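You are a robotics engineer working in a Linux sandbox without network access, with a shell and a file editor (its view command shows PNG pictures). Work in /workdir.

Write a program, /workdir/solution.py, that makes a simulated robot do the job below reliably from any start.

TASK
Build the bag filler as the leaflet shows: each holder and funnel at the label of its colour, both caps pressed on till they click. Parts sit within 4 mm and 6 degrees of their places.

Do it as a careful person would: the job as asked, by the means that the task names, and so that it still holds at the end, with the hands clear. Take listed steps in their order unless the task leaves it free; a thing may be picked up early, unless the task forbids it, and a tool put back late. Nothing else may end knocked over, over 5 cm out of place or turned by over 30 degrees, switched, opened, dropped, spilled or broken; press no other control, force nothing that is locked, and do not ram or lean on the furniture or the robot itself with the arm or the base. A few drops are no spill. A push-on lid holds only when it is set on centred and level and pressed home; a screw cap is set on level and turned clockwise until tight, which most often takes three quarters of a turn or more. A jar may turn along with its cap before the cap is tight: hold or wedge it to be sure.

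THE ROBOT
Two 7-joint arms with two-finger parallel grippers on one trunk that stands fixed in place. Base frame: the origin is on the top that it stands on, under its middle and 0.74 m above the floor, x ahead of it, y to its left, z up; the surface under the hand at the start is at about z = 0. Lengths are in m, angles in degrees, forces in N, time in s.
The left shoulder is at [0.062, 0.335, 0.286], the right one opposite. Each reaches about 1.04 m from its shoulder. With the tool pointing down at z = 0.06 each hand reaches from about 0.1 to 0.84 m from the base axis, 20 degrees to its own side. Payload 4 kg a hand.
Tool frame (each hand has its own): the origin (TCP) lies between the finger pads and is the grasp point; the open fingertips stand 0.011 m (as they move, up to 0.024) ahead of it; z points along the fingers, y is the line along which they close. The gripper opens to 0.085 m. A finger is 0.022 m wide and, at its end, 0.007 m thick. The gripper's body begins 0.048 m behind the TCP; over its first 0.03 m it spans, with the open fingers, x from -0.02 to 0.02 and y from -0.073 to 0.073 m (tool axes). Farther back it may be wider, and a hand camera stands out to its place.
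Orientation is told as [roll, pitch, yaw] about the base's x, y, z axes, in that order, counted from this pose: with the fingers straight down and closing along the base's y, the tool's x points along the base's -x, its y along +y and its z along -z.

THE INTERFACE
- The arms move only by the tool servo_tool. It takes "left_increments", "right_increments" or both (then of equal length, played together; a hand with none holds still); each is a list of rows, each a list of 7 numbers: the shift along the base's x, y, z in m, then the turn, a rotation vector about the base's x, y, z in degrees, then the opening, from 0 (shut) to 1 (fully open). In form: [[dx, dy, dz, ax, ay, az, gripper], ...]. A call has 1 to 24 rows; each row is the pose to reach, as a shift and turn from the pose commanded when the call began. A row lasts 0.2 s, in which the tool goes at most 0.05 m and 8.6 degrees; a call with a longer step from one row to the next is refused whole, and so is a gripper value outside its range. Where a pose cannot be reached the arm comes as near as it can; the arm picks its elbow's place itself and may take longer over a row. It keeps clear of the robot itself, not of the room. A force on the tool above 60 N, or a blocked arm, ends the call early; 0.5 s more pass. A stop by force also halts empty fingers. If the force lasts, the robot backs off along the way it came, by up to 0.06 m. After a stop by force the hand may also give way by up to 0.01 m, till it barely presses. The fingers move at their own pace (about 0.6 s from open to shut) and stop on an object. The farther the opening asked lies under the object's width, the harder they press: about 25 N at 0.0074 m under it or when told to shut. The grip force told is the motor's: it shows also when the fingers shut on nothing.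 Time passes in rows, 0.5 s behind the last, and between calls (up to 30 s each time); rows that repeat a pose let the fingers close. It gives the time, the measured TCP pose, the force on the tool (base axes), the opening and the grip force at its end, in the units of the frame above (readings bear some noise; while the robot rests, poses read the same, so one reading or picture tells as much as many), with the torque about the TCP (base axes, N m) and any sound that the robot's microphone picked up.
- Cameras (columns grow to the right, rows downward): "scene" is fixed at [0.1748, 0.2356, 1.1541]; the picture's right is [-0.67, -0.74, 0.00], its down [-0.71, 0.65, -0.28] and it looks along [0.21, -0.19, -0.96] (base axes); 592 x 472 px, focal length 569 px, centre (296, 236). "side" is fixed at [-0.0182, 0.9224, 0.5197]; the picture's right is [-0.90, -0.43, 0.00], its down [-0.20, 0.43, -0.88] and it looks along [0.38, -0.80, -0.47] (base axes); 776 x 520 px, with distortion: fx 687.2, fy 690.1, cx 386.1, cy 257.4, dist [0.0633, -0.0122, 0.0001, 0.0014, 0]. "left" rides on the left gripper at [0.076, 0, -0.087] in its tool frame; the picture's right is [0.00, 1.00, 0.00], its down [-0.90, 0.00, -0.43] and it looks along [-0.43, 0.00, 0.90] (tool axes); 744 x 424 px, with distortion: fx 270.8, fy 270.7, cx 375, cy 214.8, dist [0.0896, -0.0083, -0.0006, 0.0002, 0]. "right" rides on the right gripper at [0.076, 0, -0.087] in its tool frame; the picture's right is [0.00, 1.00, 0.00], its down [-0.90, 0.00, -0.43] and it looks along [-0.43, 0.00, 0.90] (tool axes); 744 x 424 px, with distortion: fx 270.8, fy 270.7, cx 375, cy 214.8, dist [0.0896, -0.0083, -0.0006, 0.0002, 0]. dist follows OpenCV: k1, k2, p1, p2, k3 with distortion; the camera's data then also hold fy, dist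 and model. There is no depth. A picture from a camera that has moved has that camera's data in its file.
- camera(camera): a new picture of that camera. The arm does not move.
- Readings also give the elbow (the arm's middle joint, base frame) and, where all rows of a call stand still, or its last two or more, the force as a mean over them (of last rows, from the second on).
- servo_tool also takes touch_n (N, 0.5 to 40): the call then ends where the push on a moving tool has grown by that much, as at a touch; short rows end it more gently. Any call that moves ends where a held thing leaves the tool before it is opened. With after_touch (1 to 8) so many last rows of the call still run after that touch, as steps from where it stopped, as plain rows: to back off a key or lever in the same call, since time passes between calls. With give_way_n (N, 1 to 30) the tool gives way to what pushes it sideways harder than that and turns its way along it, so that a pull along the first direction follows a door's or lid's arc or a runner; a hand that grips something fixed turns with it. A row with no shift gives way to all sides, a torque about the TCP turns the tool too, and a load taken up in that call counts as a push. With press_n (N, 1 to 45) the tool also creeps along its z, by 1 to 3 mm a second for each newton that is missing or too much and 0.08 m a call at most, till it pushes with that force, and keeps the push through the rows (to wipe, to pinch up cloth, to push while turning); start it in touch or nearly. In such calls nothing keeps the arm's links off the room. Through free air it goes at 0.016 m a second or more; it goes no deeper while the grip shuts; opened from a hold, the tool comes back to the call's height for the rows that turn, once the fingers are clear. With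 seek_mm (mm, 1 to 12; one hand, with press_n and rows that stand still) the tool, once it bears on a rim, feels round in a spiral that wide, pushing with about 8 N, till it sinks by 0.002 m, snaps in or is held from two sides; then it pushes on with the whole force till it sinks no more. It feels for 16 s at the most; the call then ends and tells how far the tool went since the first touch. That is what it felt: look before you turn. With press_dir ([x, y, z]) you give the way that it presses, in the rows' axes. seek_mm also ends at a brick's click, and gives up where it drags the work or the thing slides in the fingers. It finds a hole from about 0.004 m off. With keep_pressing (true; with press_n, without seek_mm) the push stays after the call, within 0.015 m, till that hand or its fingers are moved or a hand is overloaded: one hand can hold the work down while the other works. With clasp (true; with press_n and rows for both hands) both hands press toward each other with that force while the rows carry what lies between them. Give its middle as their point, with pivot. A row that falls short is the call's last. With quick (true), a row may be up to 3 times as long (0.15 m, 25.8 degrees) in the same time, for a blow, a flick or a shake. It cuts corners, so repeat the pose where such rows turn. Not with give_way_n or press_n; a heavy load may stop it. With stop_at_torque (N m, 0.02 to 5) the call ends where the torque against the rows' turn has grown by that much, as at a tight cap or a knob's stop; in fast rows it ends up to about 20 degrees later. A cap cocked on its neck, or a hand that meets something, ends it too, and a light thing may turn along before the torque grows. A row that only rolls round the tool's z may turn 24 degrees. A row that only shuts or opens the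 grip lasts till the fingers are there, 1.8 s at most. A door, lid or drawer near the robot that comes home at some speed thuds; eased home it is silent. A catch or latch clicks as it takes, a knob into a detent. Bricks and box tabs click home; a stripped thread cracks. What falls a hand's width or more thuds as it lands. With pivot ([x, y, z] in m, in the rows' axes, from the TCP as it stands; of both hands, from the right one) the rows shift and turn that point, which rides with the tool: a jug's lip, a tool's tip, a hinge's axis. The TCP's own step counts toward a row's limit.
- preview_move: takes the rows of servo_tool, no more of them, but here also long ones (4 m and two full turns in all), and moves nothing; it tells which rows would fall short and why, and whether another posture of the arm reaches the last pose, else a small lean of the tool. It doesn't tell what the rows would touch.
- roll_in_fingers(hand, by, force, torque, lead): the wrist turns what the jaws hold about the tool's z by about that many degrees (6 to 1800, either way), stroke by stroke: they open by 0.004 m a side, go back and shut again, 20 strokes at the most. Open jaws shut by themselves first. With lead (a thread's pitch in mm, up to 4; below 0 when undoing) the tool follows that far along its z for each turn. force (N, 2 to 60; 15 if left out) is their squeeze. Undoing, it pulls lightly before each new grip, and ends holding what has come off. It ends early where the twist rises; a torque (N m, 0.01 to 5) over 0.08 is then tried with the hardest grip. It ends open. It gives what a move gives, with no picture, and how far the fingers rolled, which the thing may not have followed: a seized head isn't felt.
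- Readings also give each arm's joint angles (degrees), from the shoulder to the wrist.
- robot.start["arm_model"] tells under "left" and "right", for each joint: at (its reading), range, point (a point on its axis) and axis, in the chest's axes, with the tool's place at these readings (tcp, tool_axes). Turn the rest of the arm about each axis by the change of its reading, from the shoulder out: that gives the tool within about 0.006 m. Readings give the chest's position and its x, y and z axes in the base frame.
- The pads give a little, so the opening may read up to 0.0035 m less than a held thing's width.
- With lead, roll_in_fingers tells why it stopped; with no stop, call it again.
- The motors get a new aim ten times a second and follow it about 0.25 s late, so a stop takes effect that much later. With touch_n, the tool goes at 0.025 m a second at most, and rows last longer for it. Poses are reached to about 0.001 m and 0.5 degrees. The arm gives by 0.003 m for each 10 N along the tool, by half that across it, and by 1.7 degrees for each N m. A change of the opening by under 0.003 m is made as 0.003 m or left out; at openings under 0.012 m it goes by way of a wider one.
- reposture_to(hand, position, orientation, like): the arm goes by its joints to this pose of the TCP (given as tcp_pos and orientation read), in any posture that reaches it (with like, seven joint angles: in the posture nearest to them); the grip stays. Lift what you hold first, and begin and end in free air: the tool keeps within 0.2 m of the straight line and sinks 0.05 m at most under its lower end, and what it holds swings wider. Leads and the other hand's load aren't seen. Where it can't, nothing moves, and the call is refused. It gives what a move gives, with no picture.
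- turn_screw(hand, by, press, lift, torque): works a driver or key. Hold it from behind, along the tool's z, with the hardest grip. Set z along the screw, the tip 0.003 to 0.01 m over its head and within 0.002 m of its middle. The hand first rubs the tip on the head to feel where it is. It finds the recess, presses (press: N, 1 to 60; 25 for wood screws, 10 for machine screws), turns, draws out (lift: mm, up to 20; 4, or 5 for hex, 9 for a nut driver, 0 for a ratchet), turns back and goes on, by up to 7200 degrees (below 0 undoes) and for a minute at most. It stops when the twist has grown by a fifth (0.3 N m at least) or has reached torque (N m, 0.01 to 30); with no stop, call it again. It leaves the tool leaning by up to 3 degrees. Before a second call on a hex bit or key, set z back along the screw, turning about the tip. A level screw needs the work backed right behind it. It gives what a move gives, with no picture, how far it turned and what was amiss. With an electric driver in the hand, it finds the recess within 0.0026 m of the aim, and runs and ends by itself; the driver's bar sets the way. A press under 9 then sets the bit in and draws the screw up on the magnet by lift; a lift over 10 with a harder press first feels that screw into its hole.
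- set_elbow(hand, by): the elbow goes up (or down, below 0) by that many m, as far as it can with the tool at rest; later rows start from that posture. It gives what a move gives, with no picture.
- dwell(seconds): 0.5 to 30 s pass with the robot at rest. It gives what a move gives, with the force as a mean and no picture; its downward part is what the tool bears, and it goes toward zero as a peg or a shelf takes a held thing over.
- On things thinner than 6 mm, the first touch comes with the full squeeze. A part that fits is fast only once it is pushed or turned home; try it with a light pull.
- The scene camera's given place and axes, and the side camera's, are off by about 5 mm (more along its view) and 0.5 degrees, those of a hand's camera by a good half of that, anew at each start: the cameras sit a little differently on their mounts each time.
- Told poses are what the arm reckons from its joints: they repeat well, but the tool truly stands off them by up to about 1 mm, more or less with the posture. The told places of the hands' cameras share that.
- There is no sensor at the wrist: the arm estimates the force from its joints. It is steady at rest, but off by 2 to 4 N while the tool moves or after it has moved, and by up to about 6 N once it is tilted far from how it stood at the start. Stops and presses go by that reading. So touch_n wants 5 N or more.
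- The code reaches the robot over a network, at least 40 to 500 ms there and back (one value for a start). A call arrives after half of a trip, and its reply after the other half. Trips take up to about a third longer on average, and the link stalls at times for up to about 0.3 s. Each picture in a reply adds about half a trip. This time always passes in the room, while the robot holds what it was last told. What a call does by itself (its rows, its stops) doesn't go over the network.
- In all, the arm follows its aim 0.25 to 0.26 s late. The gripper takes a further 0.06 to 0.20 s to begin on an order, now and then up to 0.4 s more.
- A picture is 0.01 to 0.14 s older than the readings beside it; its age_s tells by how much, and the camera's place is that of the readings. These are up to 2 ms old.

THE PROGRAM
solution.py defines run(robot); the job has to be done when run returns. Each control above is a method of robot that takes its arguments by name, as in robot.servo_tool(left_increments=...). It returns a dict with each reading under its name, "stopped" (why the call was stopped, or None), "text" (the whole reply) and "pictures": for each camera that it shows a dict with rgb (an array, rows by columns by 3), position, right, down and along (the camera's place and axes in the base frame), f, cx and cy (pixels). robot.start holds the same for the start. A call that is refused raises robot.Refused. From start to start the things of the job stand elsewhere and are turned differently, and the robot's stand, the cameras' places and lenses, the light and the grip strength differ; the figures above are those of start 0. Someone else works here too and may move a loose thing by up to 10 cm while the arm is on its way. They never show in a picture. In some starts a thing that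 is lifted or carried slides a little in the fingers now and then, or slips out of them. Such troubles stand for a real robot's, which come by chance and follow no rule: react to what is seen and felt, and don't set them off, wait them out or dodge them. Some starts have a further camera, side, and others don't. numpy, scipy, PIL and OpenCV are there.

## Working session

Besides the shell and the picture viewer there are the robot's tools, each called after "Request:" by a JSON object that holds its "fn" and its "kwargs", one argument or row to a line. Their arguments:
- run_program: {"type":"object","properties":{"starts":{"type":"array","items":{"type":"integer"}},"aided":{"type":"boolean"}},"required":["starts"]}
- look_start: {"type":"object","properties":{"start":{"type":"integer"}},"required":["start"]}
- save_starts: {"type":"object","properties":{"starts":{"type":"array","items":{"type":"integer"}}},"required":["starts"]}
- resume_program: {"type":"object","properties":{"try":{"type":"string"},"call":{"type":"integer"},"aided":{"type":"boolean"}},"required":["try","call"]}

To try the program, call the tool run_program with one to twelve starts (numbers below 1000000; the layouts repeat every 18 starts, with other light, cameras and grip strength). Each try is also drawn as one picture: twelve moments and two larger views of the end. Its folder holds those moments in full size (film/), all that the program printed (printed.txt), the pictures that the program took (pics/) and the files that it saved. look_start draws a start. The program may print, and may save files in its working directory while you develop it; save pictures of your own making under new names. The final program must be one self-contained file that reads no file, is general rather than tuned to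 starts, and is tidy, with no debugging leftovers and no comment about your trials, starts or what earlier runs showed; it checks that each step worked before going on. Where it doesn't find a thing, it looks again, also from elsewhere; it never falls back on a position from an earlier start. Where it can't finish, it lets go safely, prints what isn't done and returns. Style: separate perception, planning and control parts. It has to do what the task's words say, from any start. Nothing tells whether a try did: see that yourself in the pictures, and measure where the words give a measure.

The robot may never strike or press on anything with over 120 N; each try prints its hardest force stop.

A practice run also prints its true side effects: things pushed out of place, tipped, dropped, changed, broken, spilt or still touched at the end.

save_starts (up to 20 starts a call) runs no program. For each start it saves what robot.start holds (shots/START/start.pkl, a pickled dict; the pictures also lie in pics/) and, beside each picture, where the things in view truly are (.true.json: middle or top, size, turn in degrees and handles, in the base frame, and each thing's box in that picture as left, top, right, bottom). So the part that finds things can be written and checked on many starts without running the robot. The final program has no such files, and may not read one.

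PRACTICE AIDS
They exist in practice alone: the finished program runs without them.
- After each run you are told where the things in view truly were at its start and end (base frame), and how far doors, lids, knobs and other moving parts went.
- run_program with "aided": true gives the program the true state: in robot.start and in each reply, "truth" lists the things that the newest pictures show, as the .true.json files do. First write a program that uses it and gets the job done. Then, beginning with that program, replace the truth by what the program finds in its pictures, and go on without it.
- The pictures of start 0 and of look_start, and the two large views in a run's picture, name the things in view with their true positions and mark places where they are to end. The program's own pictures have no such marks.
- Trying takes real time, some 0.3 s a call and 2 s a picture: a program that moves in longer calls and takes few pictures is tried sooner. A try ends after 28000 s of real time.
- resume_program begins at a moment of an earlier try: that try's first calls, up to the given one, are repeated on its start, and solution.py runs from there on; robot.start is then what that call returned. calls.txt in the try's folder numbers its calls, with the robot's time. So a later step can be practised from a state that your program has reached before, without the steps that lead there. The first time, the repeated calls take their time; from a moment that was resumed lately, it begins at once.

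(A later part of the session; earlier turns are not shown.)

```bash
cd /workdir; cat src/70_job.py
```

```text
# ======================================================================================================
# Control: looking and getting about
# ======================================================================================================

SURVEY = {
    "right": [(0.42, -0.34, 180), (0.42, -0.14, 180), (0.42, 0.06, 180), (0.28, 0.02, 180), (0.28, -0.16, 180),
              (0.28, -0.36, 180), (0.33, -0.36, 90), (0.33, -0.2, 90), (0.33, -0.04, 90)],
    "left": [(0.42, 0.2, 180), (0.42, 0.45, 180), (0.42, 0.68, 180), (0.28, 0.7, 180), (0.28, 0.48, 180),
             (0.28, 0.24, 180), (0.33, 0.22, 270), (0.33, 0.4, 270), (0.33, 0.58, 270)]}
SURVEY_SHIFTS = ((0, 0, 0), (-0.04, -0.08, 35), (0.07, 0.08, -35))
MOST_OLD_VIEWS = 40


class Scout:
    """Takes the hands through free air, and keeps the scene up to date from their cameras."""

    def __init__(self, robot):
        self.link = Link(robot)
        self.hands = {name: Hand(self.link, name) for name in HANDS}
        self.scene, self.survey_shifts = None, itertools.cycle(SURVEY_SHIFTS)
        self.room = read_room([self.look(hand) for hand in self.hands.values()])

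    def look(self, hand):
        return hand.view(self.link.robot.camera(camera=hand.name)["pictures"][hand.name])

    def space(self, hand, unseen=()):
        """The hand's obstacles."""
        idle = self.hands[other_hand(hand.name)]
        known = solids_of(self.scene.things, rough_solids) if self.scene else self.room.unseen_leaflet
        riders = gripper_spheres(hand.opening)
        return Space(hand.arm, [*self.room.solids, *idle.arm.solids(idle.posture), *known, *unseen],
                     np.vstack([riders, load_spheres(hand.load)]) if hand.load else riders)

    def wary_space(self, hand):
        """The hand's obstacles, and the space in which missing parts may be; the hand first rises out of that."""
        unseen = self.scene.unseen() if self.scene else self.room.unseen(UPRIGHT.shape.high[2])
        rises = [shift(z=rise) @ hand.aim for rise in np.arange(0, 0.3, 0.01)]
        clear = np.argmax(sphere_gaps(unseen, rises, gripper_spheres(hand.opening)) > 0)
        if clear:
            hand.travel(self.space(hand), shift(z=0.02) @ rises[clear])
        return self.space(hand, unseen)

    def park(self, hand):
        return hand.travel(self.wary_space(hand), PARKED[hand.name])

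    def alone(self, name):
        """That hand, with the other arm out of its way."""
        hand, idle = self.hands[name], self.hands[other_hand(name)]
        if not (self.park(idle) or self.park(hand) and self.park(idle)):
            raise Setback(f"the {idle.name} arm found no way back")
        return hand

    def go(self, hand, goal, onward=()):
        if not hand.travel(self.space(hand), goal, onward):
            raise Setback(f"the {hand.name} arm found no way")

    def views_from(self, name, choices):
        """For each list of tool poses, a view from the first that the hand can get to."""
        hand, views = self.alone(name), []
        for poses in choices:
            space = self.wary_space(hand)
            free = sphere_gaps(space.solids, poses, space.riders) > TRAVEL_GAP
            if any(hand.travel(space, pose) for pose in itertools.compress(poses, free)):
                views.append(self.look(hand))
        return views

    def nearer_hand(self, place):
        return min(HANDS, key=lambda name: np.linalg.norm(self.hands[name].arm.shoulder - place))

    def views_of(self, target, distances, bearings=(-50, 50), name=None):
        """Views of a place from several sides, by default with the nearer hand; bearing 0 faces from its shoulder."""
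        name = name or self.nearer_hand(target)
        outward = heading(target - self.hands[name].arm.shoulder)
        return self.views_from(name, [viewpoints(target, distances, outward + bearing) for bearing in bearings])

    def survey(self):
        """Views of the whole table, each time from other places."""
        dx, dy, turned = next(self.survey_shifts)
        return [view for name, stations in SURVEY.items() for view in self.views_from(name, [
            [shift(x + dx, y + dy, z) @ turn(Z, yaw + turned) @ TOOL_DOWN for z in (0.21, 0.25, 0.29)]
            for x, y, yaw in stations])]

    def explore(self):
        """Finds the room, the base and all parts, and calibrates the arms on them."""
        views, base = [], None
        for _ in SURVEY_SHIFTS:
            if base is None:
                views += self.survey()
                base = find_base(views)
        if base is None:
            raise Defeat("the base is nowhere to be seen")
        self.room = read_room(views)
        calibrate([base], views, (0.015, 0.003))
        self.scene = Scene(self.room, base, views)
        self.scene.revise(views, anyhow=False)
        views += [view for name in HANDS for view in self.views_of(base.middle, (0.2, 0.24, 0.28), (-80, 0, 80), name)]
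        calibrate([base, *self.scene.loose], views, (0.006, 0.002))
        self.scene.refit(views)
        self.search(views)

    def look_round(self, place):
        """Revises the scene from views round the place, and gives them."""
        views = self.views_of(place * [1, 1, 0], (0.25, 0.29, 0.33, 0.38, 0.43), (-75, 0, 75))
        self.scene.revise(views)
        return views

    def look_over(self):
        """Revises the scene from views of the filler from all round, and gives them."""
        middle = self.scene.base.middle + 0.1 * Z
        views = [view for name in HANDS for view in self.views_of(middle, (0.24, 0.28, 0.32), (-70, 40), name)]
        self.scene.revise(views)
        self.scene.review(views)
        return views

    def search(self, views):
        """Settles all doubts, and adds views of the whole table to those given for as long as something is missing."""
        for surveys_left in range(len(SURVEY_SHIFTS), -1, -1):
            for _ in range(3):
                doubted = [thing for thing in self.scene.loose if thing.doubted]
                views += [view for thing in doubted for view in self.inspect(thing)]
                if doubted:
                    self.scene.revise(views)
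            if not self.scene.missing() and not self.scene.base.doubted:
                return
            if surveys_left:
                views[:] = views[-MOST_OLD_VIEWS:] + self.survey()
                self.scene.revise(views)
        raise Defeat(f"the {next(iter(self.scene.missing()), (BASE,))[0].name} is nowhere to be seen")

    def inspect(self, thing):
        """Has a close look, from all round, at how a loose thing rests, and gives the views."""
        views, first = [], self.nearer_hand(thing.middle)
        for name in (first, other_hand(first)):
            if len(views) < 3:
                views += self.views_of(thing.middle, (0.16, 0.19, 0.23, 0.28), (-130, -45, 45, 130), name)
        self.scene.identify(thing, views)
        return views


# ======================================================================================================
# Control: taking and setting parts
# ======================================================================================================

SQUEEZE, TOUCH, ENTRY_HEIGHT = 0.008, 6.0, 0.006


class Fitter:
    """Carries out moves, and checks each part of them."""

    def __init__(self, scout):
        self.scout, self.scene = scout, scout.scene

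    def shove(self, shove):
        hand, thing = self.scout.alone(shove.hand), shove.thing
        hand.set_opening(0)
        self.scout.go(hand, shove.hover, [shove.start, shove.end])
        hand.move(shove.hover)
        thing.doubted = True
        if not hand.feel(shove.start, 0.005, TOUCH):
            hand.feel(shove.end, 0.005, 1.5 * TOUCH)
            thing.pose = shift(*(hand.pose - shove.start)[:2, 3]) @ thing.pose
            hand.feel(shove.start, 0.005, 2 * TOUCH)
        hand.move(hand.aim @ shift(z=-apart(shove.hover, hand.aim)[0]))

    def transfer(self, transfer):
        hand = self.scout.alone(transfer.taking.hand)
        self.take(hand, transfer.taking)
        self.put(hand, transfer.setting, transfer.slot)

    def take(self, hand, stance):
        thing = stance.thing
        self.scout.go(hand, stance.hover, [stance.tool, stance.above])
        hand.set_opening(stance.opening)
        view = self.scout.look(hand)
        self._expect(thing, self.scene.still_has(thing, view, 0.006), "is not as it was seen before")
        if self.scene.notice(view, but=thing):
            raise Setback(f"something near the {thing.kind.name} seems to have been moved")
        hand.move(stance.hover)
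        try:
            self._grasp(hand, stance)
        except Setback:
            self._let_go(hand, stance)
            raise
        hand.move(stance.above)

    def _grasp(self, hand, stance):
        thing, width = stance.thing, stance.grip.width
        if hand.feel(stance.tool, 0.005, TOUCH):
            hand.feel(stance.tool, 0.005, 1.5 * TOUCH)
        self._expect(thing, hand.is_at(stance.tool, 0.003), "can't be reached with the fingers")
        view = self.scout.look(hand)
        self._expect(thing, self.scene.still_has(thing, view, 0.003, DOUBTFUL), "isn't between the fingers")
        hand.set_opening(max(width - SQUEEZE, 0))
        self._expect(thing, -0.0045 < hand.opening - width < 0.003, "has not been gripped properly")
        x, _, z = carry(inverse(stance.tool), hand.pose[:3, 3])
        self._expect(thing, not hand.feel(shift(z=0.012) @ hand.aim, 0.004, 2 * TOUCH) or hand.opening < width - 0.0055,
                     "doesn't come free")
        self.scene.loose.remove(thing)
        grip = Grip(stance.grip.tool @ shift(x, 0, z), width)
        hand.load = Load(thing, grip, replace(stance, grip=grip, thing=thing.at(thing.pose)))

    @staticmethod
    def _expect(thing, condition, otherwise):
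        if not condition:
            thing.doubted = True
            raise Setback(f"the {thing.kind.name} {otherwise}")

    def _let_go(self, hand, stance):
        hand.load = None
        hand.set_opening(stance.opening)
        clear = shift(*stance.back) @ hand.aim
        if hand.feel(shift(*0.02 * unit(stance.back)) @ hand.aim, 0.005, 2 * TOUCH):
            hand.set_opening(min(stance.opening + 0.008, FULL_OPENING))
        hand.move(clear)

    def _lined_up(self, hand, stance, slot, least=LIKELY):
        """The stance, set right for how the load sits in the fingers and, given a slot, for where that is."""
        view, load = self.scout.look(hand), hand.load
        downs = [-Z, -hand.pose[:3, :3] @ load.origin.tool[2, :3]]
        held = seen_in_hand(load.thing.at(hand.pose @ inverse(load.origin.grip.tool)), view,
                            downs[:1 + (angle_between(*downs) > 10)])
        grip = load.grip = Grip(inverse(held.pose) @ hand.pose, load.grip.width)
        goal = self.scene.locate(slot, view, held, least) if slot else stance.thing
        if goal is None:
            raise Setback(f"the place for the {slot.name} is not where it was", stance.thing.middle)
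        lined = replace(stance, grip=grip, thing=goal)
        dx, dy, dz = lined.tool[:3, 3] - stance.tool[:3, 3]
        if np.hypot(dx, dy) < 0.006 and dz > -0.008 and apart(lined.tool, stance.tool)[1] < 5:
            return lined
        fresh = Planner(self.scene).stance(hand.name, grip, goal)
        if fresh is None:
            raise Setback(f"the {goal.kind.name} has moved too far in the fingers")
        hand.move(shift(z=max(fresh.above[2, 3] - hand.aim[2, 3], 0.005)) @ hand.aim)
        self.scout.go(hand, fresh.above, [fresh.tool, fresh.hover])
        return fresh

    def put(self, hand, stance, slot=None):
        thing, sighted = hand.load.thing, slot
        if slot and slot.kind is DECK:
            if not any(hand.travel(self.scout.space(hand), stance.above @ shift(y=aside)) for aside in (0.07, -0.07)):
                raise Setback("the base can't be seen past the deck")
            stance, sighted = self._lined_up(hand, stance, slot), None
        self.scout.go(hand, stance.above, [stance.tool, stance.hover])
        stance = self._lined_up(hand, stance, sighted)
        if slot:
            stance = self._insert(hand, stance, slot, sighted)
        else:
            self._lower(hand, stance, 0)
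        self._release(hand, stance, stance.thing.pose)
        if slot:
            self.confirm(hand, thing, slot)
        else:
            thing.doubted = not self.scene.still_has(thing, self.scout.look(hand), 0.006)

    def _release(self, hand, stance, pose):
        """Lets go of the load, which stays at that pose but is doubted till it has been seen there."""
        thing = hand.load.thing
        thing.pose, thing.examined, thing.doubted = pose, False, True
        self.scene.loose.append(thing)
        self._let_go(hand, stance)

    @staticmethod
    def _lower(hand, stance, depth):
        """Lowers the load till it rests on something; how far above its goal that is."""
        hand.move(shift(z=depth + ENTRY_HEIGHT) @ stance.tool)
        hand.feel(shift(z=-0.01) @ stance.tool, 0.002, TOUCH)
        return hand.pose[2, 3] - stance.tool[2, 3]

    def _insert(self, hand, stance, slot, sighted):
        """Lowers the load into the slot. Where it lands on the rim, or seems to have slid so far in the fingers
        that the rim can't be told from the seat, the hand feels round for the way in."""
        for spiral in (3, 5, 5):
            hand.move(shift(z=slot.depth + ENTRY_HEIGHT) @ stance.tool)
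            stance = self._lined_up(hand, stance, sighted, DOUBTFUL)
            slide = (stance.tool - replace(stance, grip=hand.load.origin.grip).tool)[2, 3]
            if self._lower(hand, stance, slot.depth) > SEATED_METRES or slide > slot.depth / 2:
                hand.press(9, seek_mm=spiral)
            if hand.pose[2, 3] - stance.tool[2, 3] < min(slot.depth / 2, 0.008):
                return stance
            rise = stance.tool[2, 3] + slot.depth + ENTRY_HEIGHT - hand.aim[2, 3]
            hand.feel(shift(z=rise) @ hand.aim, 0.004, 2 * TOUCH)
        raise Setback(f"the {slot.name} would not go in")

    def confirm(self, hand, thing, slot):
        """Sees that the thing sits in the slot."""
        view = self.scout.look(hand)
        self._expect(thing, self.scene.sits_in(thing, slot, view), "doesn't sit right in its place")
        self.scene.notice(view, but=thing)
        self.seat(thing, slot, [hand.name, other_hand(hand.name)])

    def seat(self, thing, slot, names):
        """Counts the thing as in its place; a cap only once one of the hands has pressed it home."""
        if slot.short:
            planner, cap = Planner(self.scene, [thing]), thing.at(levelled(thing.pose))
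            stance = next(filter(None, (planner.stance(name, FINGERTIPS_OVER_CAP, cap, 10) for name in names)), None)
            self._expect(thing, stance and self._press_home(stance, self.scene.part_in(slot)), "would not click on")
        self.scene.seat(thing, slot)

    def _press_home(self, stance, seated):
        """Presses on a cap with the shut fingertips; whether it clicked, or is home already."""
        hand = self.scout.alone(stance.hand)
        self.scout.go(hand, stance.hover, [stance.tool])
        hand.set_opening(0)
        hand.move(stance.tool)
        hand.snapped = False
        hand.feel(shift(z=-2 * PRESS_RUN) @ stance.tool, 0.002, TOUCH)
        hand.press(24)
        if not hand.snapped:
            hand.press(40)
        height = hand.pose[2, 3] - (seated.pose @ FINGERTIPS_OVER_CAP.tool)[2, 3] + PRESS_RUN
        hand.move(stance.hover)
        return hand.snapped or abs(height) < 0.001

    def unload(self, hand):
        """Sets what the hand holds back where it was taken, or else at a free spot, or else down as it is."""
        load, planner = hand.load, Planner(self.scene)
        hand.feel(shift(z=0.03) @ hand.aim, 0.005, 2 * TOUCH)
        places = itertools.chain([load.origin.thing], planner.rests(load.thing, hand.name))
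        stance = next(filter(None, (planner.stance(hand.name, load.grip, place) for place in places)), None)
        with contextlib.suppress(Setback):
            if stance:
                self.put(hand, stance)
        if hand.load:
            hand.travel(self.scout.space(hand), shift(z=0.03) @ load.origin.above)
            hand.feel(shift(z=-hand.aim[2, 3]) @ hand.aim, 0.005, TOUCH)
            self._release(hand, load.origin, hand.pose @ inverse(load.grip.tool))


# ======================================================================================================
# Control: the job
# ======================================================================================================

MOST_TRIES_A_PART = 16


class Job:
    """Fills the slots step by step, and after a setback goes on from what the cameras then show."""

    def __init__(self, robot):
        self.scout = Scout(robot)
        self.checked = False

    def make_sure(self, place, afresh):
        """Frees the hands, and looks closely at whatever is in doubt, or is next and doesn't simply stand.
        Afresh, it seeks the next parts all over the table as if they had never been seen."""
        scene = self.scout.scene
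        self.free_hands()
        views = [] if place is None else self.scout.look_round(place)
        if afresh:
            scene.forget_next_parts()
        if any(part.doubted for part in scene.seated.values()):
            views += self.scout.look_over()
        self.scout.search(views)
        for thing, slot in scene.next_parts():
            if not thing.examined and (thing.pose[2, 2] < 0.995 or scene.is_in(thing, slot)):
                thing.doubted = True
        self.scout.search(views)

    def advance(self, chance, detour):
        """Brings one part into its slot or towards it; after each step of the leaflet, looks the filler over."""
        scene, fitter = self.scout.scene, Fitter(self.scout)
        if scene.awaits_review() or not scene.open_slots():
            self.scout.look_over()
            self.checked = not scene.open_slots()
            return
        for thing, slot in scene.next_parts():
            if scene.is_in(thing, slot):
                fitter.seat(thing, slot, HANDS)
                return
        move = next_move(scene, chance, detour)
        if move is None:
            for thing, _ in scene.next_parts():
                thing.doubted = True
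            raise Setback(f"no way was found to bring the {scene.open_slots()[0].name} to its place")
        (fitter.shove if isinstance(move, Shove) else fitter.transfer)(move)

    def free_hands(self):
        for hand in self.scout.hands.values():
            if hand.load:
                Fitter(self.scout).unload(hand)

    def build(self):
        place, afresh, tries, setbacks, most_seated = None, False, 0, 0, 0
        while not self.checked:
            if tries == MOST_TRIES_A_PART:
                raise Defeat("there have been too many setbacks in a row")
            tries += 1
            try:
                if self.scout.scene is None:
                    self.scout.explore()
                self.make_sure(place, afresh)
                chance = np.random.default_rng(tries) if setbacks > 1 or tries > 4 else None
                self.advance(chance, detour=setbacks > 3 and tries % 3 == 0)
                place, afresh = None, False
            except Setback as setback:
                print(f"Setback: {setback}.")
                setbacks += 1
                place, afresh = setback.place, setbacks % 4 == 0
            if self.scout.scene and len(self.scout.scene.seated) > most_seated:
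                tries, setbacks, most_seated = 0, 0, len(self.scout.scene.seated)

    def finish(self):
        """Lets go, takes the hands out of the way and tells what isn't done."""
        for step in (self.free_hands, *(partial(self.scout.park, hand) for hand in self.scout.hands.values())):
            with contextlib.suppress(Setback):
                step()
        scene = self.scout.scene
        undone = [slot.name for slot in scene.slots if slot not in scene.seated] if scene else ["all parts"]
        print(f"Not in place: {', '.join(undone)}." if undone else "The bag filler is built.")


def run(robot):
    job = Job(robot)
    try:
        job.build()
    except Defeat as defeat:
        print(f"Giving up: {defeat}.")
    except (robot.Refused, ArithmeticError, LookupError, ValueError, cv2.error) as error:
        print(f"Giving up after an error: {error!r}.")
    job.finish()
```

```bash
cd /workdir; cat src/12_things.py; cat src/20_view.py; cat src/24_fit.py; cat runs/037_start68/printed.txt | head -40
```

```text
# ======================================================================================================
# Models: the things of the job (sizes in mm, each about the middle of its underside)
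# ======================================================================================================

COLOURS = ("red", "yellow", "green")
STATIONS, ENDS = (-80, 0, 80), (-138, 138)
BOARD_TOP = 0.008


@dataclass(eq=False)
class Kind:
    """A kind of thing. It looks the same again after period degrees about its own axis, where 0 means round.
    Tips are the ways it can rest, upright first; seen_at are heights at which it then shows its material.
    Flips are the turns about its y axis after which it has much the same outline; its mouth, a patch of
    points over its open end, tells them apart."""
    name: str
    shape: Shape
    period: int
    tips: tuple = (np.eye(4),)
    seen_at: tuple = ()
    flips: tuple = ()
    mouth: np.ndarray = None

    @property
    def may_lean(self):
        return self.shape.high[2] < 0.06


LABELS = [slab(66, 22, (26, 26), x=x, y=-36) for x in STATIONS]
BASE = Kind("base", Shape(
    [slab(320, 104, (2, 26), 5)],
    [slab(53.5, 37.5, (18, 26), x=x) for x in STATIONS] + [slab(12.7, 40.8, (2, 26), x=x) for x in ENDS],
    LABELS, spacing=0.002), 360)
HOLDER = Kind("holder", Shape(
    [Loft([(0, 23.7, 15.8, 1.3), (2, 25.7, 17.85, 3.3), (51.4, 25.7, 17.85, 3.3), (52, 25.1, 17.25, 2.7)])],
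    [slab(46.4, 30.7, (3, 52), 2.8)]),
    180, (np.eye(4), turn(X, 90), turn(Y, 90), turn(X, 180)), (0.035, 0.02), (90, 180, 270),
    square_of_shifts(1.5 * X, Y, 0.0154, 0.0022) + 0.052 * Z)
UPRIGHT = Kind("upright", Shape(
    [Loft([(0, 4.6, 18.6, 0), (1.5, 5.85, 19.8, 0), (20, 5.85, 19.8, 0), (20, 5.85, 28.6, 0), (117.8, 5.85, 28.6, 0)]),
     turned_loft([(117.8, 4.85), (137.5, 4.85), (140, 3.5)])]),
    180, (np.eye(4), turn(Y, 90), turn(X, 90)), (0.08, 0.015))
DECK = Kind("deck", Shape(
    [slab(308, 58, (0, 10), 6)],
    [turned_loft([(0, 18.7), (10, 18.7)], x) for x in STATIONS] + [turned_loft([(0, 5.6), (10, 5.6)], x) for x in ENDS],
    spacing=0.002), 180, seen_at=(0.026, 0.018, 0.01, 0.036))
CAP = Kind("cap", Shape(
    [turned_loft([(0, 11.3), (16.7, 11.3), (18, 9.2), (19, 5.8)])], [turned_loft([(0, 5.2), (13, 5.2)])],
    spacing=0.001), 0, (np.eye(4), turn(Y, 88), turn(Y, 180)), (0.016, 0.034), (180,),
    square_of_shifts(X, Y, 0.006, 0.001))
FUNNEL = Kind("funnel", Shape(
    [turned_loft([(0, 14), (30.5, 14), (36, 18), (43.9, 18), (43.9, 23), (65.7, 29), (83.6, 29)])],
    [turned_loft([(0, 10.8), (44, 10.8), (47, 12.4), (47, 19.6), (66, 25.8), (83.6, 26.4)])]),
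    0, (np.eye(4), turn(Y, 77), turn(Y, 180)), (0.07, 0.03))
STOPPER = Kind("stopper", Shape(
    [turned_loft([(0, 7.4), (4, 10.2), (16, 10.2), (16, 15.5), (18, 15.5), (23.5, 4), (58, 4), (58, 7), (60, 8.9),
                  (77, 8.9), (78, 8)])], spacing=0.001),
    0, (np.eye(4), turn(Y, 96.5), turn(Y, 180)), (0.078, 0.025, 0.012))
FUNNEL_BOARD = Kind("funnel board", Shape(
    [slab(270, 320, (0, 8))] + [turned_loft([(8, 15), (20, 15)], x, -12) for x in (-88, 0, 88)]
    + [turned_loft([(8, 9.5), (25, 9.5)], x, 95) for x in (-88, 0, 88)],
    [turned_loft([(8, 11), (20, 11)], x, -12) for x in (-88, 0, 88)], spacing=0.003), 360)
FRAME_BOARD = Kind("frame board", Shape(
    [slab(270, 320, (0, 8))] + [slab(6, 36, (8, 22), x=x + side, y=70) for x in (-95, -20) for side in (-9.5, 9.5)]
    + [slab(72, 8, (8, 16), x=85, y=y) for y in (-115, 115)], spacing=0.003), 360)
BOARDS = FUNNEL_BOARD, FRAME_BOARD
LEAFLET = Kind("leaflet", Shape([slab(420, 324, (0, 4))], spacing=0.004), 360, (turn(X, 54),))


# ======================================================================================================
# Perception: pictures
# ======================================================================================================

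DIRECTIONS = 8
MATERIALS = (*COLOURS, "brown", "black", "white")
PALM_SPHERES = [(0.006, y, -0.0635, 0.013) for y in (-0.024, -0.012, 0, 0.012, 0.024)]


class Calibration:
    """The errors in what one arm tells: of its camera's place (a step) and of its joints' zeros (radians)."""

    def __init__(self, hand):
        self.arm, self.errors = Kinematics(hand), np.zeros(13)

    def drift(self, posture):
        """The small move that takes a told pose of the hand to the true one."""
        return self.arm.tool(posture + np.degrees(self.errors[6:])) @ inverse(self.arm.tool(posture))


class View:
    """A picture of a hand's camera, taken in that posture and with that opening."""

    def __init__(self, picture, calibration, posture, opening):
        self.rgb = np.asarray(picture["rgb"], np.uint8)
        axes = Rotation.from_matrix(np.column_stack([picture[name] for name in ("right", "down", "along")]))
        self.told = frame(*axes.as_matrix().T, picture["position"])
        self.calibration, self.posture = calibration, posture
        self.focal = np.array([picture["f"], picture.get("fy", picture["f"])])
        self.centre = np.array([picture["cx"], picture["cy"]])
        self.lens = picture.get("dist", np.zeros(5))
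        spheres = gripper_spheres(opening)
        self.gripper = np.vstack([spheres[spheres[:, 2] > -0.088], PALM_SPHERES])
        self.tool = self.pose = None
        self.correct()

    def correct(self):
        """Works out the true poses of the tool and the camera."""
        mount = self.calibration.drift(self.posture) @ self.told
        self.tool, self.pose = mount @ inverse(CAMERA_MOUNT), mount @ nudged(np.eye(4), self.calibration.errors[:6])

    @property
    def eye(self):
        return self.pose[:3, 3]

    def shades(self):
        """Logarithms of the colours over the colour of the table, so that light and cast count little."""
        pixels = self.rgb[::4, ::4][self.open_pixels[::4, ::4] > 0] + np.float32(5)
        tints = np.ptp(np.log(pixels), axis=1)
        pixels = pixels[(tints < np.quantile(tints, 0.3) + 0.05)]
        white = np.median(pixels[pixels.sum(1) >= np.median(pixels.sum(1))], axis=0)
        return np.log(self.rgb / white + 0.04)

    @cached_property
    def layers(self):
        """Maps, from 0 to 255, of the edges in each direction and of each material."""
        shades = self.shades()
        edges = edge_maps(shades)
        maps = [*edges, *material_maps(shades, edges.max(0))]
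        return (255 * np.array(maps) * self.open_pixels).astype(np.uint8)

    def project(self, points):
        """Pixel places (column, row) of points; far off the picture for those that the camera cannot face."""
        x, y, depth = np.moveaxis(carry(inverse(self.pose), points), -1, 0)
        ahead = depth > 0.55 * np.hypot(x, y)
        depth = np.where(ahead, depth, 1.0)
        x, y = np.where(ahead, x / depth, -2.0), np.where(ahead, y / depth, -2.0)
        k1, k2, p1, p2, k3 = self.lens
        square = x * x + y * y
        radial = 1 + square * (k1 + square * (k2 + square * k3))
        return np.stack([x * radial + 2 * p1 * x * y + p2 * (square + 2 * x * x),
                         y * radial + p1 * (square + 2 * y * y) + 2 * p2 * x * y], -1) * self.focal + self.centre

    def framed(self, pixels, border=4):
        return ((pixels > border) & (pixels < np.array(self.rgb.shape[1::-1]) - 1 - border)).all(-1)

    def past_gripper(self, points, margin=0.002):
        """Which points the hand's own fingers leave in sight."""
        rays, middles = points.reshape(-1, 3) - self.eye, carry(self.tool, self.gripper[:, :3]) - self.eye
        lengths = np.linalg.norm(rays, axis=1, keepdims=True)
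        along = rays / lengths @ middles.T
        depth = (self.gripper[:, 3] + margin) ** 2 - (middles ** 2).sum(1) + along ** 2
        hidden = (depth > 0) & (along - np.sqrt(np.maximum(depth, 0)) < lengths)
        return ~hidden.any(1).reshape(points.shape[:-1])

    @cached_property
    def open_pixels(self):
        """A mask of the pixels that look past the gripper."""
        rows, columns = self.rgb.shape[:2]
        pixels = np.stack(np.meshgrid(np.arange(1.5, columns, 4), np.arange(1.5, rows, 4)), -1)
        rays = cv2.undistortPoints(((pixels - self.centre) / self.focal).reshape(-1, 1, 2), np.eye(3), self.lens)
        far = carry(self.pose, np.insert(rays[:, 0], 2, 1.0, axis=1)).reshape(*pixels.shape[:2], 3)
        mask = cv2.resize(self.past_gripper(far).astype(np.uint8), (columns, rows), interpolation=cv2.INTER_NEAREST)
        return cv2.erode(mask, np.ones((5, 5)), borderValue=0)

    def lookup(self, image, points):
        """The image's values where the points show, and whether they show at all."""
        pixels = self.project(points)
        return sample(image, pixels), sample(self.open_pixels, pixels) > 0

    def material_at(self, material, points):
        values, shown = self.lookup(self.layers[DIRECTIONS + MATERIALS.index(material)], points)
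        return values / 255, shown


def ramp(values, zero, one):
    return np.clip((values - zero) / (one - zero), 0, 1)


def material_maps(shades, edges):
    """How much each pixel looks like each of the materials."""
    red, green, blue = cv2.split(cv2.GaussianBlur(shades, (0, 0), 0.8))
    warm, sallow, light = red - green, green - blue, np.maximum(red, green)
    grey = ramp(np.hypot(warm, 0.6 * sallow), 0.15, 0.07)
    ruddy = warm - 0.7 * sallow
    reds, yellows = ramp(ruddy, 0.23, 0.38), ramp(sallow - warm, 0.3, 0.55) * ramp(warm, 0, 0.12)
    greens, blacks = ramp(warm, -0.06, -0.2) * ramp(sallow, 0.05, 0.2), grey * ramp(light, -0.6, -1)
    browns = np.maximum(ramp(light, -0.45, -0.8) * ramp(warm, 0.18, 0.28),
                        ramp(ruddy, 0.06, 0.12) * ramp(warm, 0.1, 0.16))
    browns *= (1 - reds) * (1 - yellows)
    whites = grey * ramp(light, -0.9, -0.55) * ramp(cv2.GaussianBlur(edges, (0, 0), 3), 0.03, 0.25)
    return reds, yellows, greens, browns, blacks, whites


def edge_maps(shades):
    """For each direction across an edge, how clearly such an edge runs at or next to each pixel."""
    smooth = cv2.GaussianBlur(np.logaddexp(shades, np.float32(-2)), (0, 0), 0.9)
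    across, down = (cv2.Sobel(smooth, -1, dx, 1 - dx, scale=1 / 8) for dx in (1, 0))
    total, even, skew = (cv2.GaussianBlur(cv2.transform(product, np.ones((1, 3))), (0, 0), 0.9) for product in (
        across ** 2 + down ** 2, across ** 2 - down ** 2, 2 * across * down))
    strength = np.sqrt(np.hypot(even, skew))
    ridge = np.maximum(strength - cv2.GaussianBlur(strength, (0, 0), 2.5), 0) ** 2
    clear = ridge / (ridge + 0.012 ** 2)
    angles = 2 * np.pi * np.arange(DIRECTIONS, dtype=np.float32) / DIRECTIONS
    aligned = [np.maximum(even * np.cos(angle) + skew * np.sin(angle), 0) / (total + 1e-9) for angle in angles]
    return np.array([cv2.GaussianBlur(cv2.dilate(clear * share ** 2, np.ones((3, 3))), (0, 0), 1) for share in aligned])


def direction_of(normals):
    """Which of the edge maps holds edges with these normals (column, row)."""
    return np.round(np.arctan2(normals[..., 1], normals[..., 0]) / np.pi * DIRECTIONS).astype(int) % DIRECTIONS


def sample(image, pixels):
    """The image's values at pixel places of any shape; zero outside."""
    flat = pixels.reshape(-1, 2).astype(np.float32)
    padded = np.resize(flat, (len(flat) // 512 + 1, 512, 2))
    values = cv2.remap(image, padded, None, cv2.INTER_LINEAR).reshape(-1, *image.shape[2:])
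    return values[:len(flat)].reshape(pixels.shape[:-1] + image.shape[2:])


def ground_grid(xs, ys, z=0.0):
    return np.stack(np.broadcast_arrays(xs[:, None], ys[None], z), -1)


def find_wall(views, outward, span):
    """How far out the table meets a wall: a long straight step from light to dark. None if none shows."""
    offsets, along = np.arange(*span, 0.003), np.arange(-0.9, 0.9, 0.01)
    points = offsets[:, None, None] * outward + along[:, None] * np.cross(Z, outward)
    support = np.zeros((len(offsets) - 9, len(along)), bool)
    for view in views:
        shades, shown = view.lookup(view.shades(), points)
        runs = np.lib.stride_tricks.sliding_window_view(np.where(shown, shades.mean(-1), np.nan), 10, axis=0)
        step = runs[..., :4].min(-1) - runs[..., 6:].max(-1)
        support |= (step > 0.1) & (np.ptp(runs[..., :4], axis=-1) < step) & (np.ptp(shades[:-9], axis=-1) < 0.3)
    lengths = ndimage.uniform_filter1d(support.sum(1) * 0.01, 3)
    return offsets[np.argmax(lengths)] + 0.0135 if lengths.max() > 0.1 else None


# ======================================================================================================
# Perception: fitting shapes to the edges in pictures
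# ======================================================================================================

PIXEL_SLIPS = np.array([slip for slip in itertools.product(np.arange(-1.5, 2, 0.5), repeat=2) if np.hypot(*slip) < 1.6])


@dataclass(eq=False)
class Thing:
    """A thing and its pose. It is examined once it was seen from near, and doubted while it needs another look.
    Riders are things that move with it; their poses are given in its frame."""
    kind: Kind
    pose: np.ndarray
    colour: str = ""
    examined: bool = False
    doubted: bool = False
    riders: tuple = ()

    @property
    def shape(self):
        return self.kind.shape

    @property
    def middle(self):
        return carry(self.pose, self.shape.middle)

    @property
    def parts(self):
        return [self, *(rider.at(self.pose @ rider.pose) for rider in self.riders)]

    def at(self, pose):
        return Thing(self.kind, pose, self.colour, riders=self.riders)

    def turned(self, about):
        """The thing turned about its middle, by a rotation vector in degrees."""
        centring = shift(*self.shape.middle)
        return self.at(nudged(self.pose @ centring, np.r_[0, 0, 0, np.radians(about)]) @ inverse(centring))

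    def flipped(self):
        return [self.turned(degrees * self.pose[:3, 1]) for degrees in self.kind.flips]

    def hides(self, eye, points):
        inward = inverse(self.pose)
        return self.shape.hides(carry(inward, eye), carry(inward, points))


class Sighting:
    """The edges of one thing that one picture should show."""

    def __init__(self, view, thing, others=(), gap=3.0):
        self.view, self.thing = view, thing
        shape = thing.shape
        chosen, rim = shape.edges_from(carry(inverse(thing.pose), view.eye))
        self.points, self.tangents, self.rim = shape.points[chosen], shape.tangents[chosen], rim
        pixels, normals = self.in_picture()
        cells = np.column_stack([pixels // gap, np.abs(normals[:, 0]) > 0.7, rim]) @ [4, 4096, 2, 1]
        keep = np.unique(cells, return_index=True)[1]
        keep = keep[view.framed(pixels[keep])]
        places = carry(thing.pose, self.points[keep])
        shown = view.past_gripper(places)
        for blocker in (thing, *others):
            shown[shown] = ~blocker.hides(view.eye, places[shown])
        self._keep(keep[shown])

    def _keep(self, which):
        self.points, self.tangents, self.rim = self.points[which], self.tangents[which], self.rim[which]

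    def __len__(self):
        return len(self.points)

    def in_picture(self):
        """Where the edge points show, and the directions across the edges there."""
        pixels, ahead = self.view.project(carry(self.thing.pose, [self.points, self.points + 0.0002 * self.tangents]))
        return pixels, unit(ahead - pixels)[:, ::-1] * [1, -1]

    def crossings(self, reach):
        """Along a line across each edge: where the picture has edges (pixels), their clearness and their contrast."""
        pixels, normals = self.in_picture()
        offsets = np.arange(-reach - 2, reach + 2.1, 0.5)
        lines = pixels[:, None] + offsets[:, None] * normals[:, None]
        beside = normals[:, None, ::-1] * [1, -1]
        colours = sample(self.view.rgb, np.stack([lines - 1.2 * beside, lines, lines + 1.2 * beside])).mean(0)
        slopes = np.linalg.norm(colours[:, 3:] - colours[:, :-3], axis=2)
        before, here, after = slopes[:, :-2], slopes[:, 1:-1], slopes[:, 2:]
        offsets = offsets[1:-4] + 0.75 + 0.25 * (after - before) / np.maximum(2 * here - before - after, 1e-6)
        contrast = np.where((here > before) & (here >= after), here / (colours.mean(2)[:, 2:-3] + 30), 0)
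        return np.clip(offsets, -reach - 1, reach + 1), contrast ** 2 / (contrast ** 2 + 0.07 ** 2), contrast

    def match(self, reach):
        """How far across each edge the picture's own edge lies, in pixels, and how clear it is, from 0 to 1."""
        offsets, clearness, contrast = self.crossings(reach)
        best = np.arange(len(self)), (clearness * contrast ** 0.3 / (1 + 2 * (offsets / reach) ** 2)).argmax(1)
        return offsets[best], clearness[best]

    def equations(self, reach):
        """Misses in pixels, their weights, and how a shift of each edge point in the room would change them."""
        misses, clearness = self.match(reach)
        places, normals = carry(self.thing.pose, self.points), self.in_picture()[1]
        moved = self.view.project(places + 0.0001 * np.vstack([np.zeros(3), np.eye(3)])[:, None])
        slopes = ((moved[1:] - moved[0]) * normals).sum(2).T / 0.0001
        weights = clearness * np.where(self.rim, 1, 0.4) / (1 + (misses / (0.3 * reach)) ** 2) ** 2
        return misses, weights, slopes, places

    def agreement(self):
        """For each edge point, how well the picture bears it out, from 0 to 1. As a whole it may be a little off."""
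        offsets, clearness, _ = self.crossings(2.5)
        spread = max(0.65, 0.00035 * self.view.focal[0] / np.linalg.norm(self.thing.middle - self.view.eye))
        best = np.arange(len(self))[:, None], np.argsort(-clearness, axis=1)[:, :2]
        misses = offsets[best] - (PIXEL_SLIPS @ self.in_picture()[1].T)[..., None]
        fits = (clearness[best] * np.exp(-0.5 * (misses / spread) ** 2)).max(2)
        return fits[np.argmax(fits.sum(1))]


def stiffness(spreads, axes=np.eye(3)):
    """How firmly a pose is believed, from its spreads along (m) and about (degrees) the axes."""
    both = np.kron(np.eye(2), axes)
    return both @ np.diag(np.r_[spreads[:3], np.radians(spreads[3:])] ** -2.0) @ both.T


LOOSE = stiffness((0.02, 0.02, 0.004, 8, 8, 20))
FLAT = stiffness((0.02, 0.02, 0.0003, 0.1, 0.1, 20))
ROUGHLY_FLAT = stiffness((0.02, 0.02, 0.004, 0.5, 0.5, 3))
ARM_BELIEF = block_diag(stiffness((0.003, 0.003, 0.005, 0.3, 0.3, 0.3)), np.radians(0.1) ** -2 * np.eye(7))
VIEW_BELIEF = stiffness((0.0003, 0.0003, 0.0003, 0.06, 0.06, 0.06))
WIDE = (9, 7, 5, 4, 3, 2, 2)


def moments(slopes, places, pivot):
    """From the effects of shifting points, the effects of shifting them all and of turning them about a pivot."""
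    return np.hstack([slopes, np.cross(places - pivot, slopes)])


def fit(thing, views, belief=LOOSE, others=(), reaches=(6, 4, 3, 2, 2), expected=None):
    """Moves the thing till its edges lie on those in the views; belief ties it to the expected pose."""
    expected = thing.pose if expected is None else expected
    for reach in reaches:
        offset = step_between(nudged(expected, np.zeros(6)), thing.pose)
        offset[:3] = thing.middle - carry(expected, thing.shape.middle)
        matrix, vector = belief.copy(), -belief @ offset
        if not thing.kind.period:
            matrix[3:, 3:] += 1e7 * np.outer(thing.pose[:3, 2], thing.pose[:3, 2])
        for sighting in sightings(thing, views, others):
            misses, weights, slopes, places = sighting.equations(reach)
            rows = moments(slopes, places, thing.middle)
            weighted = rows.T * weights * min(1, 60 / len(sighting)) ** 0.5
            matrix, vector = matrix + weighted @ rows, vector + weighted @ misses
        centring = shift(*thing.shape.middle)
        thing.pose = nudged(thing.pose @ centring, np.linalg.solve(matrix, vector)) @ inverse(centring)
    return thing


def sightings(thing, views, others=(), gap=3.0, least=8):
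    """What each view should show of the thing and of each of its riders, where that is enough to go by."""
    parts = thing.parts
    blockers = [other for other in (*others, *parts) if other.kind not in BOARDS]
    found = [Sighting(view, part, [other for other in blockers if other is not part], gap)
             for view in views for part in parts]
    return [sighting for sighting in found if len(sighting) >= least]
Setback: the place for the yellow holder is not where it was.
Setback: the place for the yellow holder is not where it was.
Setback: the place for the green holder is not where it was.
Setback: the place for the green holder is not where it was.
Setback: the place for the green holder is not where it was.
Setback: the green holder would not go in.
Setback: the green holder would not go in.
Setback: the place for the green holder is not where it was.
Setback: the place for the green holder is not where it was.
Setback: the green holder would not go in.
Setback: the place for the green holder is not where it was.
Setback: the green holder would not go in.
Setback: the place for the green holder is not where it was.
Setback: the green holder would not go in.
Setback: the place for the green holder is not where it was.
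Setback: the green holder would not go in.
Setback: the green holder would not go in.
Setback: the green holder would not go in.
Setback: the green holder would not go in.
Giving up: there have been too many setbacks in a row.
Not in place: green holder, first upright, second upright, deck, first cap, second cap, red funnel, yellow funnel, green funnel, stopper of the red funnel, stopper of the yellow funnel, stopper of the green funnel.
```

```bash
cd /workdir; cat tools/dbg.py; cat tools/vl.py; cat tools/ed.py; ls runs | tail -40; grep -n "def hides" -A14 src/10_shapes.py
```

```text
# ---------------- development hooks (not part of the final file)
import pickle,time,traceback,resource
_LOG=open('log.txt','w');_VIEWS=[];_S={'truth':[],'n':0,'job':None,'t0':time.time()}
def L(*a): print(*a,file=_LOG,flush=True)
def _mm(v): return np.round(np.asarray(v)*1000,1).tolist()
_KN={'filler base':BASE,'funnel deck':DECK,'locking cap':CAP,'upright':UPRIGHT,'stopper':STOPPER}
def _err(thing):
    c=[t for t in _S['truth'] if (_KN.get(t['name']) or {'holder':HOLDER,'funnel':FUNNEL}.get(t['name'].split()[-1])) is thing.kind]
    if not c: return ''
    t=min(c,key=lambda t:np.linalg.norm(thing.middle-t['centre']))
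    return f"err{_mm(thing.middle-t['centre'])} tilt {angle_between(thing.pose[:3,2],Z):.1f}/{t['tilt']}"+(f" dyaw {(heading(thing.pose[:,0])-t['yaw']+90)%180-90:.1f}" if thing.kind.period else '')
_call=Link.call
def _logged(s,c,**a):
    t=s.readings['time'];_S['n']+=1;h=a.get('hand') or ('left' if 'left_increments' in a else 'right')
    try: o=_call(s,c,**a)
    except s.robot.Refused as e: L('   REFUSED',c,str(e)[:200]);raise
    L('  ',_S['n'],c[:5],h[0],len(a.get(h+'_increments',[])),{k:v for k,v in a.items() if 'incr' not in k and k not in('hand','position','orientation','like')} or '',f"t{o['time']:.0f}",_mm(_S['hands'][h].pose[:3,3]),'F',o[h+'_force'],'w',round(o[h+'_grip_width']*1000,1),(o['stopped'] or '').split(': ',1)[-1].replace('the force on the tool changed by as much as was asked','TOUCH').split('; the comm')[0][:150],{k:v for k,v in o.items() if k not in _KEYS and 'allow' not in k and 'mean' not in k and 'stopped' not in k and 'so far' not in k} or '')
    return o
Link.call=_logged
def _look(s,hand):
    o=s.link.robot.camera(camera=hand.name);_S['n']+=1;_S['truth']=o.get('truth') or [];p=o['pictures'][hand.name]
    _VIEWS.append(dict(n=_S['n'],tag=traceback.extract_stack()[-2].name,hand=hand.name,pic={**p,'rgb':cv2.imencode('.png',np.asarray(p['rgb'],np.uint8))[1]},truth=o.get('truth'),w=hand.opening,tool=hand.pose,q={k:h.posture for k,h in s.hands.items()},errors=hand.calibration.errors.copy(),
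        things=[(t.kind.name,t.pose.copy(),t.colour) for t in s.scene.things] if s.scene else [],load=hand.load and (hand.load.thing.kind.name,hand.pose@inverse(hand.load.grip.tool),hand.load.thing.colour)))
    L('  ',_S['n'],'LOOK',hand.name[0],'view',len(_VIEWS)-1,_VIEWS[-1]['tag'])
    return hand.view(p)
Scout.look=_look
def _wrap(name):
    f=globals()[name]
    def g(thing,*a,**k):
        sc,seen=f(thing,*a,**k);L('     ',name,thing.kind.name,round(float(sc),2),'moved',_mm(seen.middle-thing.middle),round(apart(seen.pose,thing.pose)[1],1),_err(seen));return sc,seen
    globals()[name]=g
_wrap('followed')
_sih=seen_in_hand
def seen_in_hand(thing,view,downs):
    seen=_sih(thing,view,downs);L('      inhand',thing.kind.name,round(float(support(seen,[view])),2),'moved',_mm(seen.middle-thing.middle),round(apart(seen.pose,thing.pose)[1],1),_err(seen));return seen
_nt=next_move
def next_move(scene,chance=None,detour=False):
    t0=time.process_time();tr=_nt(scene,chance,detour)
    if isinstance(tr,Shove): L('PLAN call',_S['n'],'SHOVE',tr.thing.kind.name,tr.thing.middle.round(3),tr.hand,'tilt %.0f'%tilts_of(tr.start),_mm((tr.end-tr.start)[:2,3]),'cpu %.0f'%(time.process_time()-t0))
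    elif tr: a,b=tr.taking,tr.setting;L('PLAN call',_S['n'],tr.thing.colour,tr.thing.kind.name,tr.thing.middle.round(3),'->',tr.slot.name if tr.slot else b.thing.middle.round(3),a.hand,'grip',GRIPS[a.thing.kind].index(a.grip)//24,f"tilts {tilts_of(a.tool):.0f}/{tilts_of(b.tool):.0f} cpu {time.process_time()-t0:.0f} MB {resource.getrusage(0).ru_maxrss//1024} real {time.time()-_S['t0']:.0f}")
    return tr
_si=Setback.__init__
def _si2(s,r,place=None): _si(s,r,place);L('SETBACK',r)
Setback.__init__=_si2
_run=run
def run(robot):
    global _KEYS
    _KEYS=set(robot.start)
    try: _run(robot)
    finally:
        pickle.dump(_VIEWS,open('views.pkl','wb'));print('calls',_S['n'],'views',len(_VIEWS),'cpu',round(time.process_time()),'real',round(time.time()-_S['t0']),'MB',resource.getrusage(0).ru_maxrss//1024)
_idf=Scene.identify
def _idf2(s,thing,views):
    t0=time.process_time();_idf(s,thing,views);r=thing in s.loose;L('IDENT',thing.kind.name,r,len(views),'views',thing.middle.round(3),'sup %.2f'%support(thing,views,s.others(thing)),_err(thing),'cpu %.0f'%(time.process_time()-t0));return r
Scene.identify=_idf2
_rev=Scene.revise
def _rev2(s,views,anyhow=True):
    t0=time.process_time();old=list(s.things);_rev(s,views,anyhow)
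    L('REVISE',len(views),'views cpu %.0f'%(time.process_time()-t0),'gone',[t.kind.name for t in old if t not in s.things],'new',[(t.kind.name,t.middle.round(3).tolist(),round(float(support(t,nearest_views(views,t.middle,6),s.others(t))),2),_err(t),t.doubted) for t in s.things if t not in old and (len(old)>4 or t.doubted)][:4],'missing',[k.name for k,_ in s.missing()])
Scene.revise=_rev2

_low=Space.lowered
def _low2(s,start,route):
    r=_low(s,start,route);f=lambda q:(s.arm.chain(q)[0][:,2,3]*1000).round()
    L('      lowered mean z %.0f -> %.0f'%(f(route).mean(),f(r).mean()),len(route),len(r));return r
Space.lowered=_low2
_notice=Scene.notice
def _notice2(s,view,but=None):
    r=_notice(s,view,but)
    if r: L('NOTICE',[(t.kind.name,t.middle.round(3).tolist(),_err(t)) for t in s.things if t.doubted and t is not but])
    return r
Scene.notice=_notice2

_sci=Scout.__init__
def _sci2(s,robot): _sci(s,robot);_S['hands']=s.hands
Scout.__init__=_sci2
_sa=Scene.seen_about
def _sa2(s,part,views):
    seen=_sa(s,part,views);m,d=misfit(seen,part.pose);L('REVIEW',part.kind.name,'%.1f/%.0f sup %.2f'%(m*1e3,d,support(seen,nearest_views(views,part.middle,6),s.others(part))),_err(seen));return seen
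Scene.seen_about=_sa2

_hc=Hand._call
def _hc2(s,control,goal,**a):
    q0=s.posture;t0=s.told_aim
    try: return _hc(s,control,goal,**a)
    finally:
        sc=_S.get('scout')
        if sc is not None and sc.scene:
            g=sc.space(s).link_gaps(s.posture)[0]
            if g<0.008: L('TIGHT link gap %.0f'%(g*1e3),s.name,s.posture.tolist(),'from',q0.tolist())
        if control=='servo_tool' and 'touch_n' not in a and 'press_n' not in a:
            rows=a[s.name+'_increments'];run_=s.arm.track(q0,[nudged(t0,np.r_[r[:3],np.radians(r[3:6])]) for r in rows])
            if len(run_)==len(rows):
                d=np.abs(s.arm.links(run_[-1])[1]-s.arm.links(s.posture)[1]).max()
                if d>0.03: L('SWUNG %.0f mm'%(d*1e3),s.name,s.posture.tolist(),'pred',run_[-1].round().tolist(),'from',q0.tolist())
Hand._call=_hc2
_sci3=Scout.__init__
def _sci4(s,robot): _sci3(s,robot);_S['scout']=s
Scout.__init__=_sci4
from pl import *
KK={k.name:k for k in vars(M).values() if isinstance(k,M.Kind)}
def vload(run):
    return pickle.load(open(glob.glob(f'/workdir/runs/{run}/views.pkl')[0],'rb'))
def mk(e):
    c=M.Calibration(e['hand']);c.errors=e['errors'] if 'errors' in e else np.r_[M.step_between(np.eye(4),e['mount']),np.zeros(7)]
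    v=M.View({**e['pic'],'rgb':cv2.imdecode(e['pic']['rgb'],1)},c,e['q'][e['hand']],e['w']);v.e=e
    v.things=[M.Thing(KK[n],p.copy(),c) for n,p,c in e['things']];v.held=e['load'] and M.Thing(KK[e['load'][0]],e['load'][1].copy(),e['load'][2]);return v
def show(ims,cols,w=None,name='a'):
    import os
    if os.path.exists(f'/workdir/view/{name}.png'): os.remove(f'/workdir/view/{name}.png')
    cv2.imwrite(f'/workdir/view/{name}.png',mont([i for i in ims if i is not None],cols,w))
def scene_of(E,i=-1):
    V=[mk(e) for e in E[:20]];room=M.read_room(V);T=mk(E[i]).things
    s=M.Scene.__new__(M.Scene);s.room=room;s.base=T[0];s.steps=M.leaflet_steps(M.label_colours(s.base,V)[1]);s.slots=[x for st in s.steps for x in st]
    s.fixtures=T[1:4];s.loose=[];s.seated={};s.alarms=M.Counter()
    for t in T[4:]:
        sl=[x for x in s.slots if s.is_in(t,x) and x not in s.seated]
        if sl: s.seated[sl[0]]=t
        else: s.loose.append(t)
    return s
def sub(f,a,b):
    f='/workdir/src/'+f;s=open(f).read();assert s.count(a)==1,(f,a,s.count(a));open(f,'w').write(s.replace(a,b))
def between(f,a,b,new):
    f='/workdir/src/'+f;s=open(f).read();assert s.count(a)==1,(f,a,s.count(a));i=s.index(a);j=s.index(b,i+1) if b else len(s);open(f,'w').write(s[:i]+new+s[j:])
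024_start45
025_start46
025_start47
025_start48
025_start49
025_start50
025_start51
026_start47
026_start48
026_start49
026_start50
027_start47
028_start47
029_start47
030_start47
031_start47
032_start52
032_start53
032_start54
032_start55
032_start56
032_start65
033_start65
034_start65
035_start52
035_start54
035_start56
035_start57
036_start58
036_start59
036_start60
036_start61
036_start62
036_start63
037_start64
037_start66
037_start67
037_start68
037_start69
037_start70
91:    def hides(self, eye, points, margin=0.00015, steps=40):
92-        """Which of the points the shape hides from the eye; all in the shape's own frame."""
93-        rays = eye - points
94-        bounds = (np.array([self.low, self.high])[:, None] - points) / np.where(rays == 0, 1e-9, rays)
95-        enter, leave = np.maximum(bounds.min(0).max(1), 0), np.minimum(bounds.max(0).min(1), 1)
96-        hidden = enter < leave
97-        shares = np.linspace(enter[hidden], leave[hidden], steps + 1)[1:, :, None]
98-        hidden[hidden] = (self.depth(points[hidden] + shares * rays[hidden]) > margin).any(0)
99-        return hidden
100-
101-    def edges_from(self, eye):
102-        """The edge points that face the eye, as indices, and which of them are rims with a gap behind."""
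103-        facing = ((eye - self.points) * self.faces).sum(2) > 0
104-        rim = facing[0] != facing[1]
105-        chosen = np.flatnonzero(rim | (facing[0] & (self.creased | self.printed)))
```

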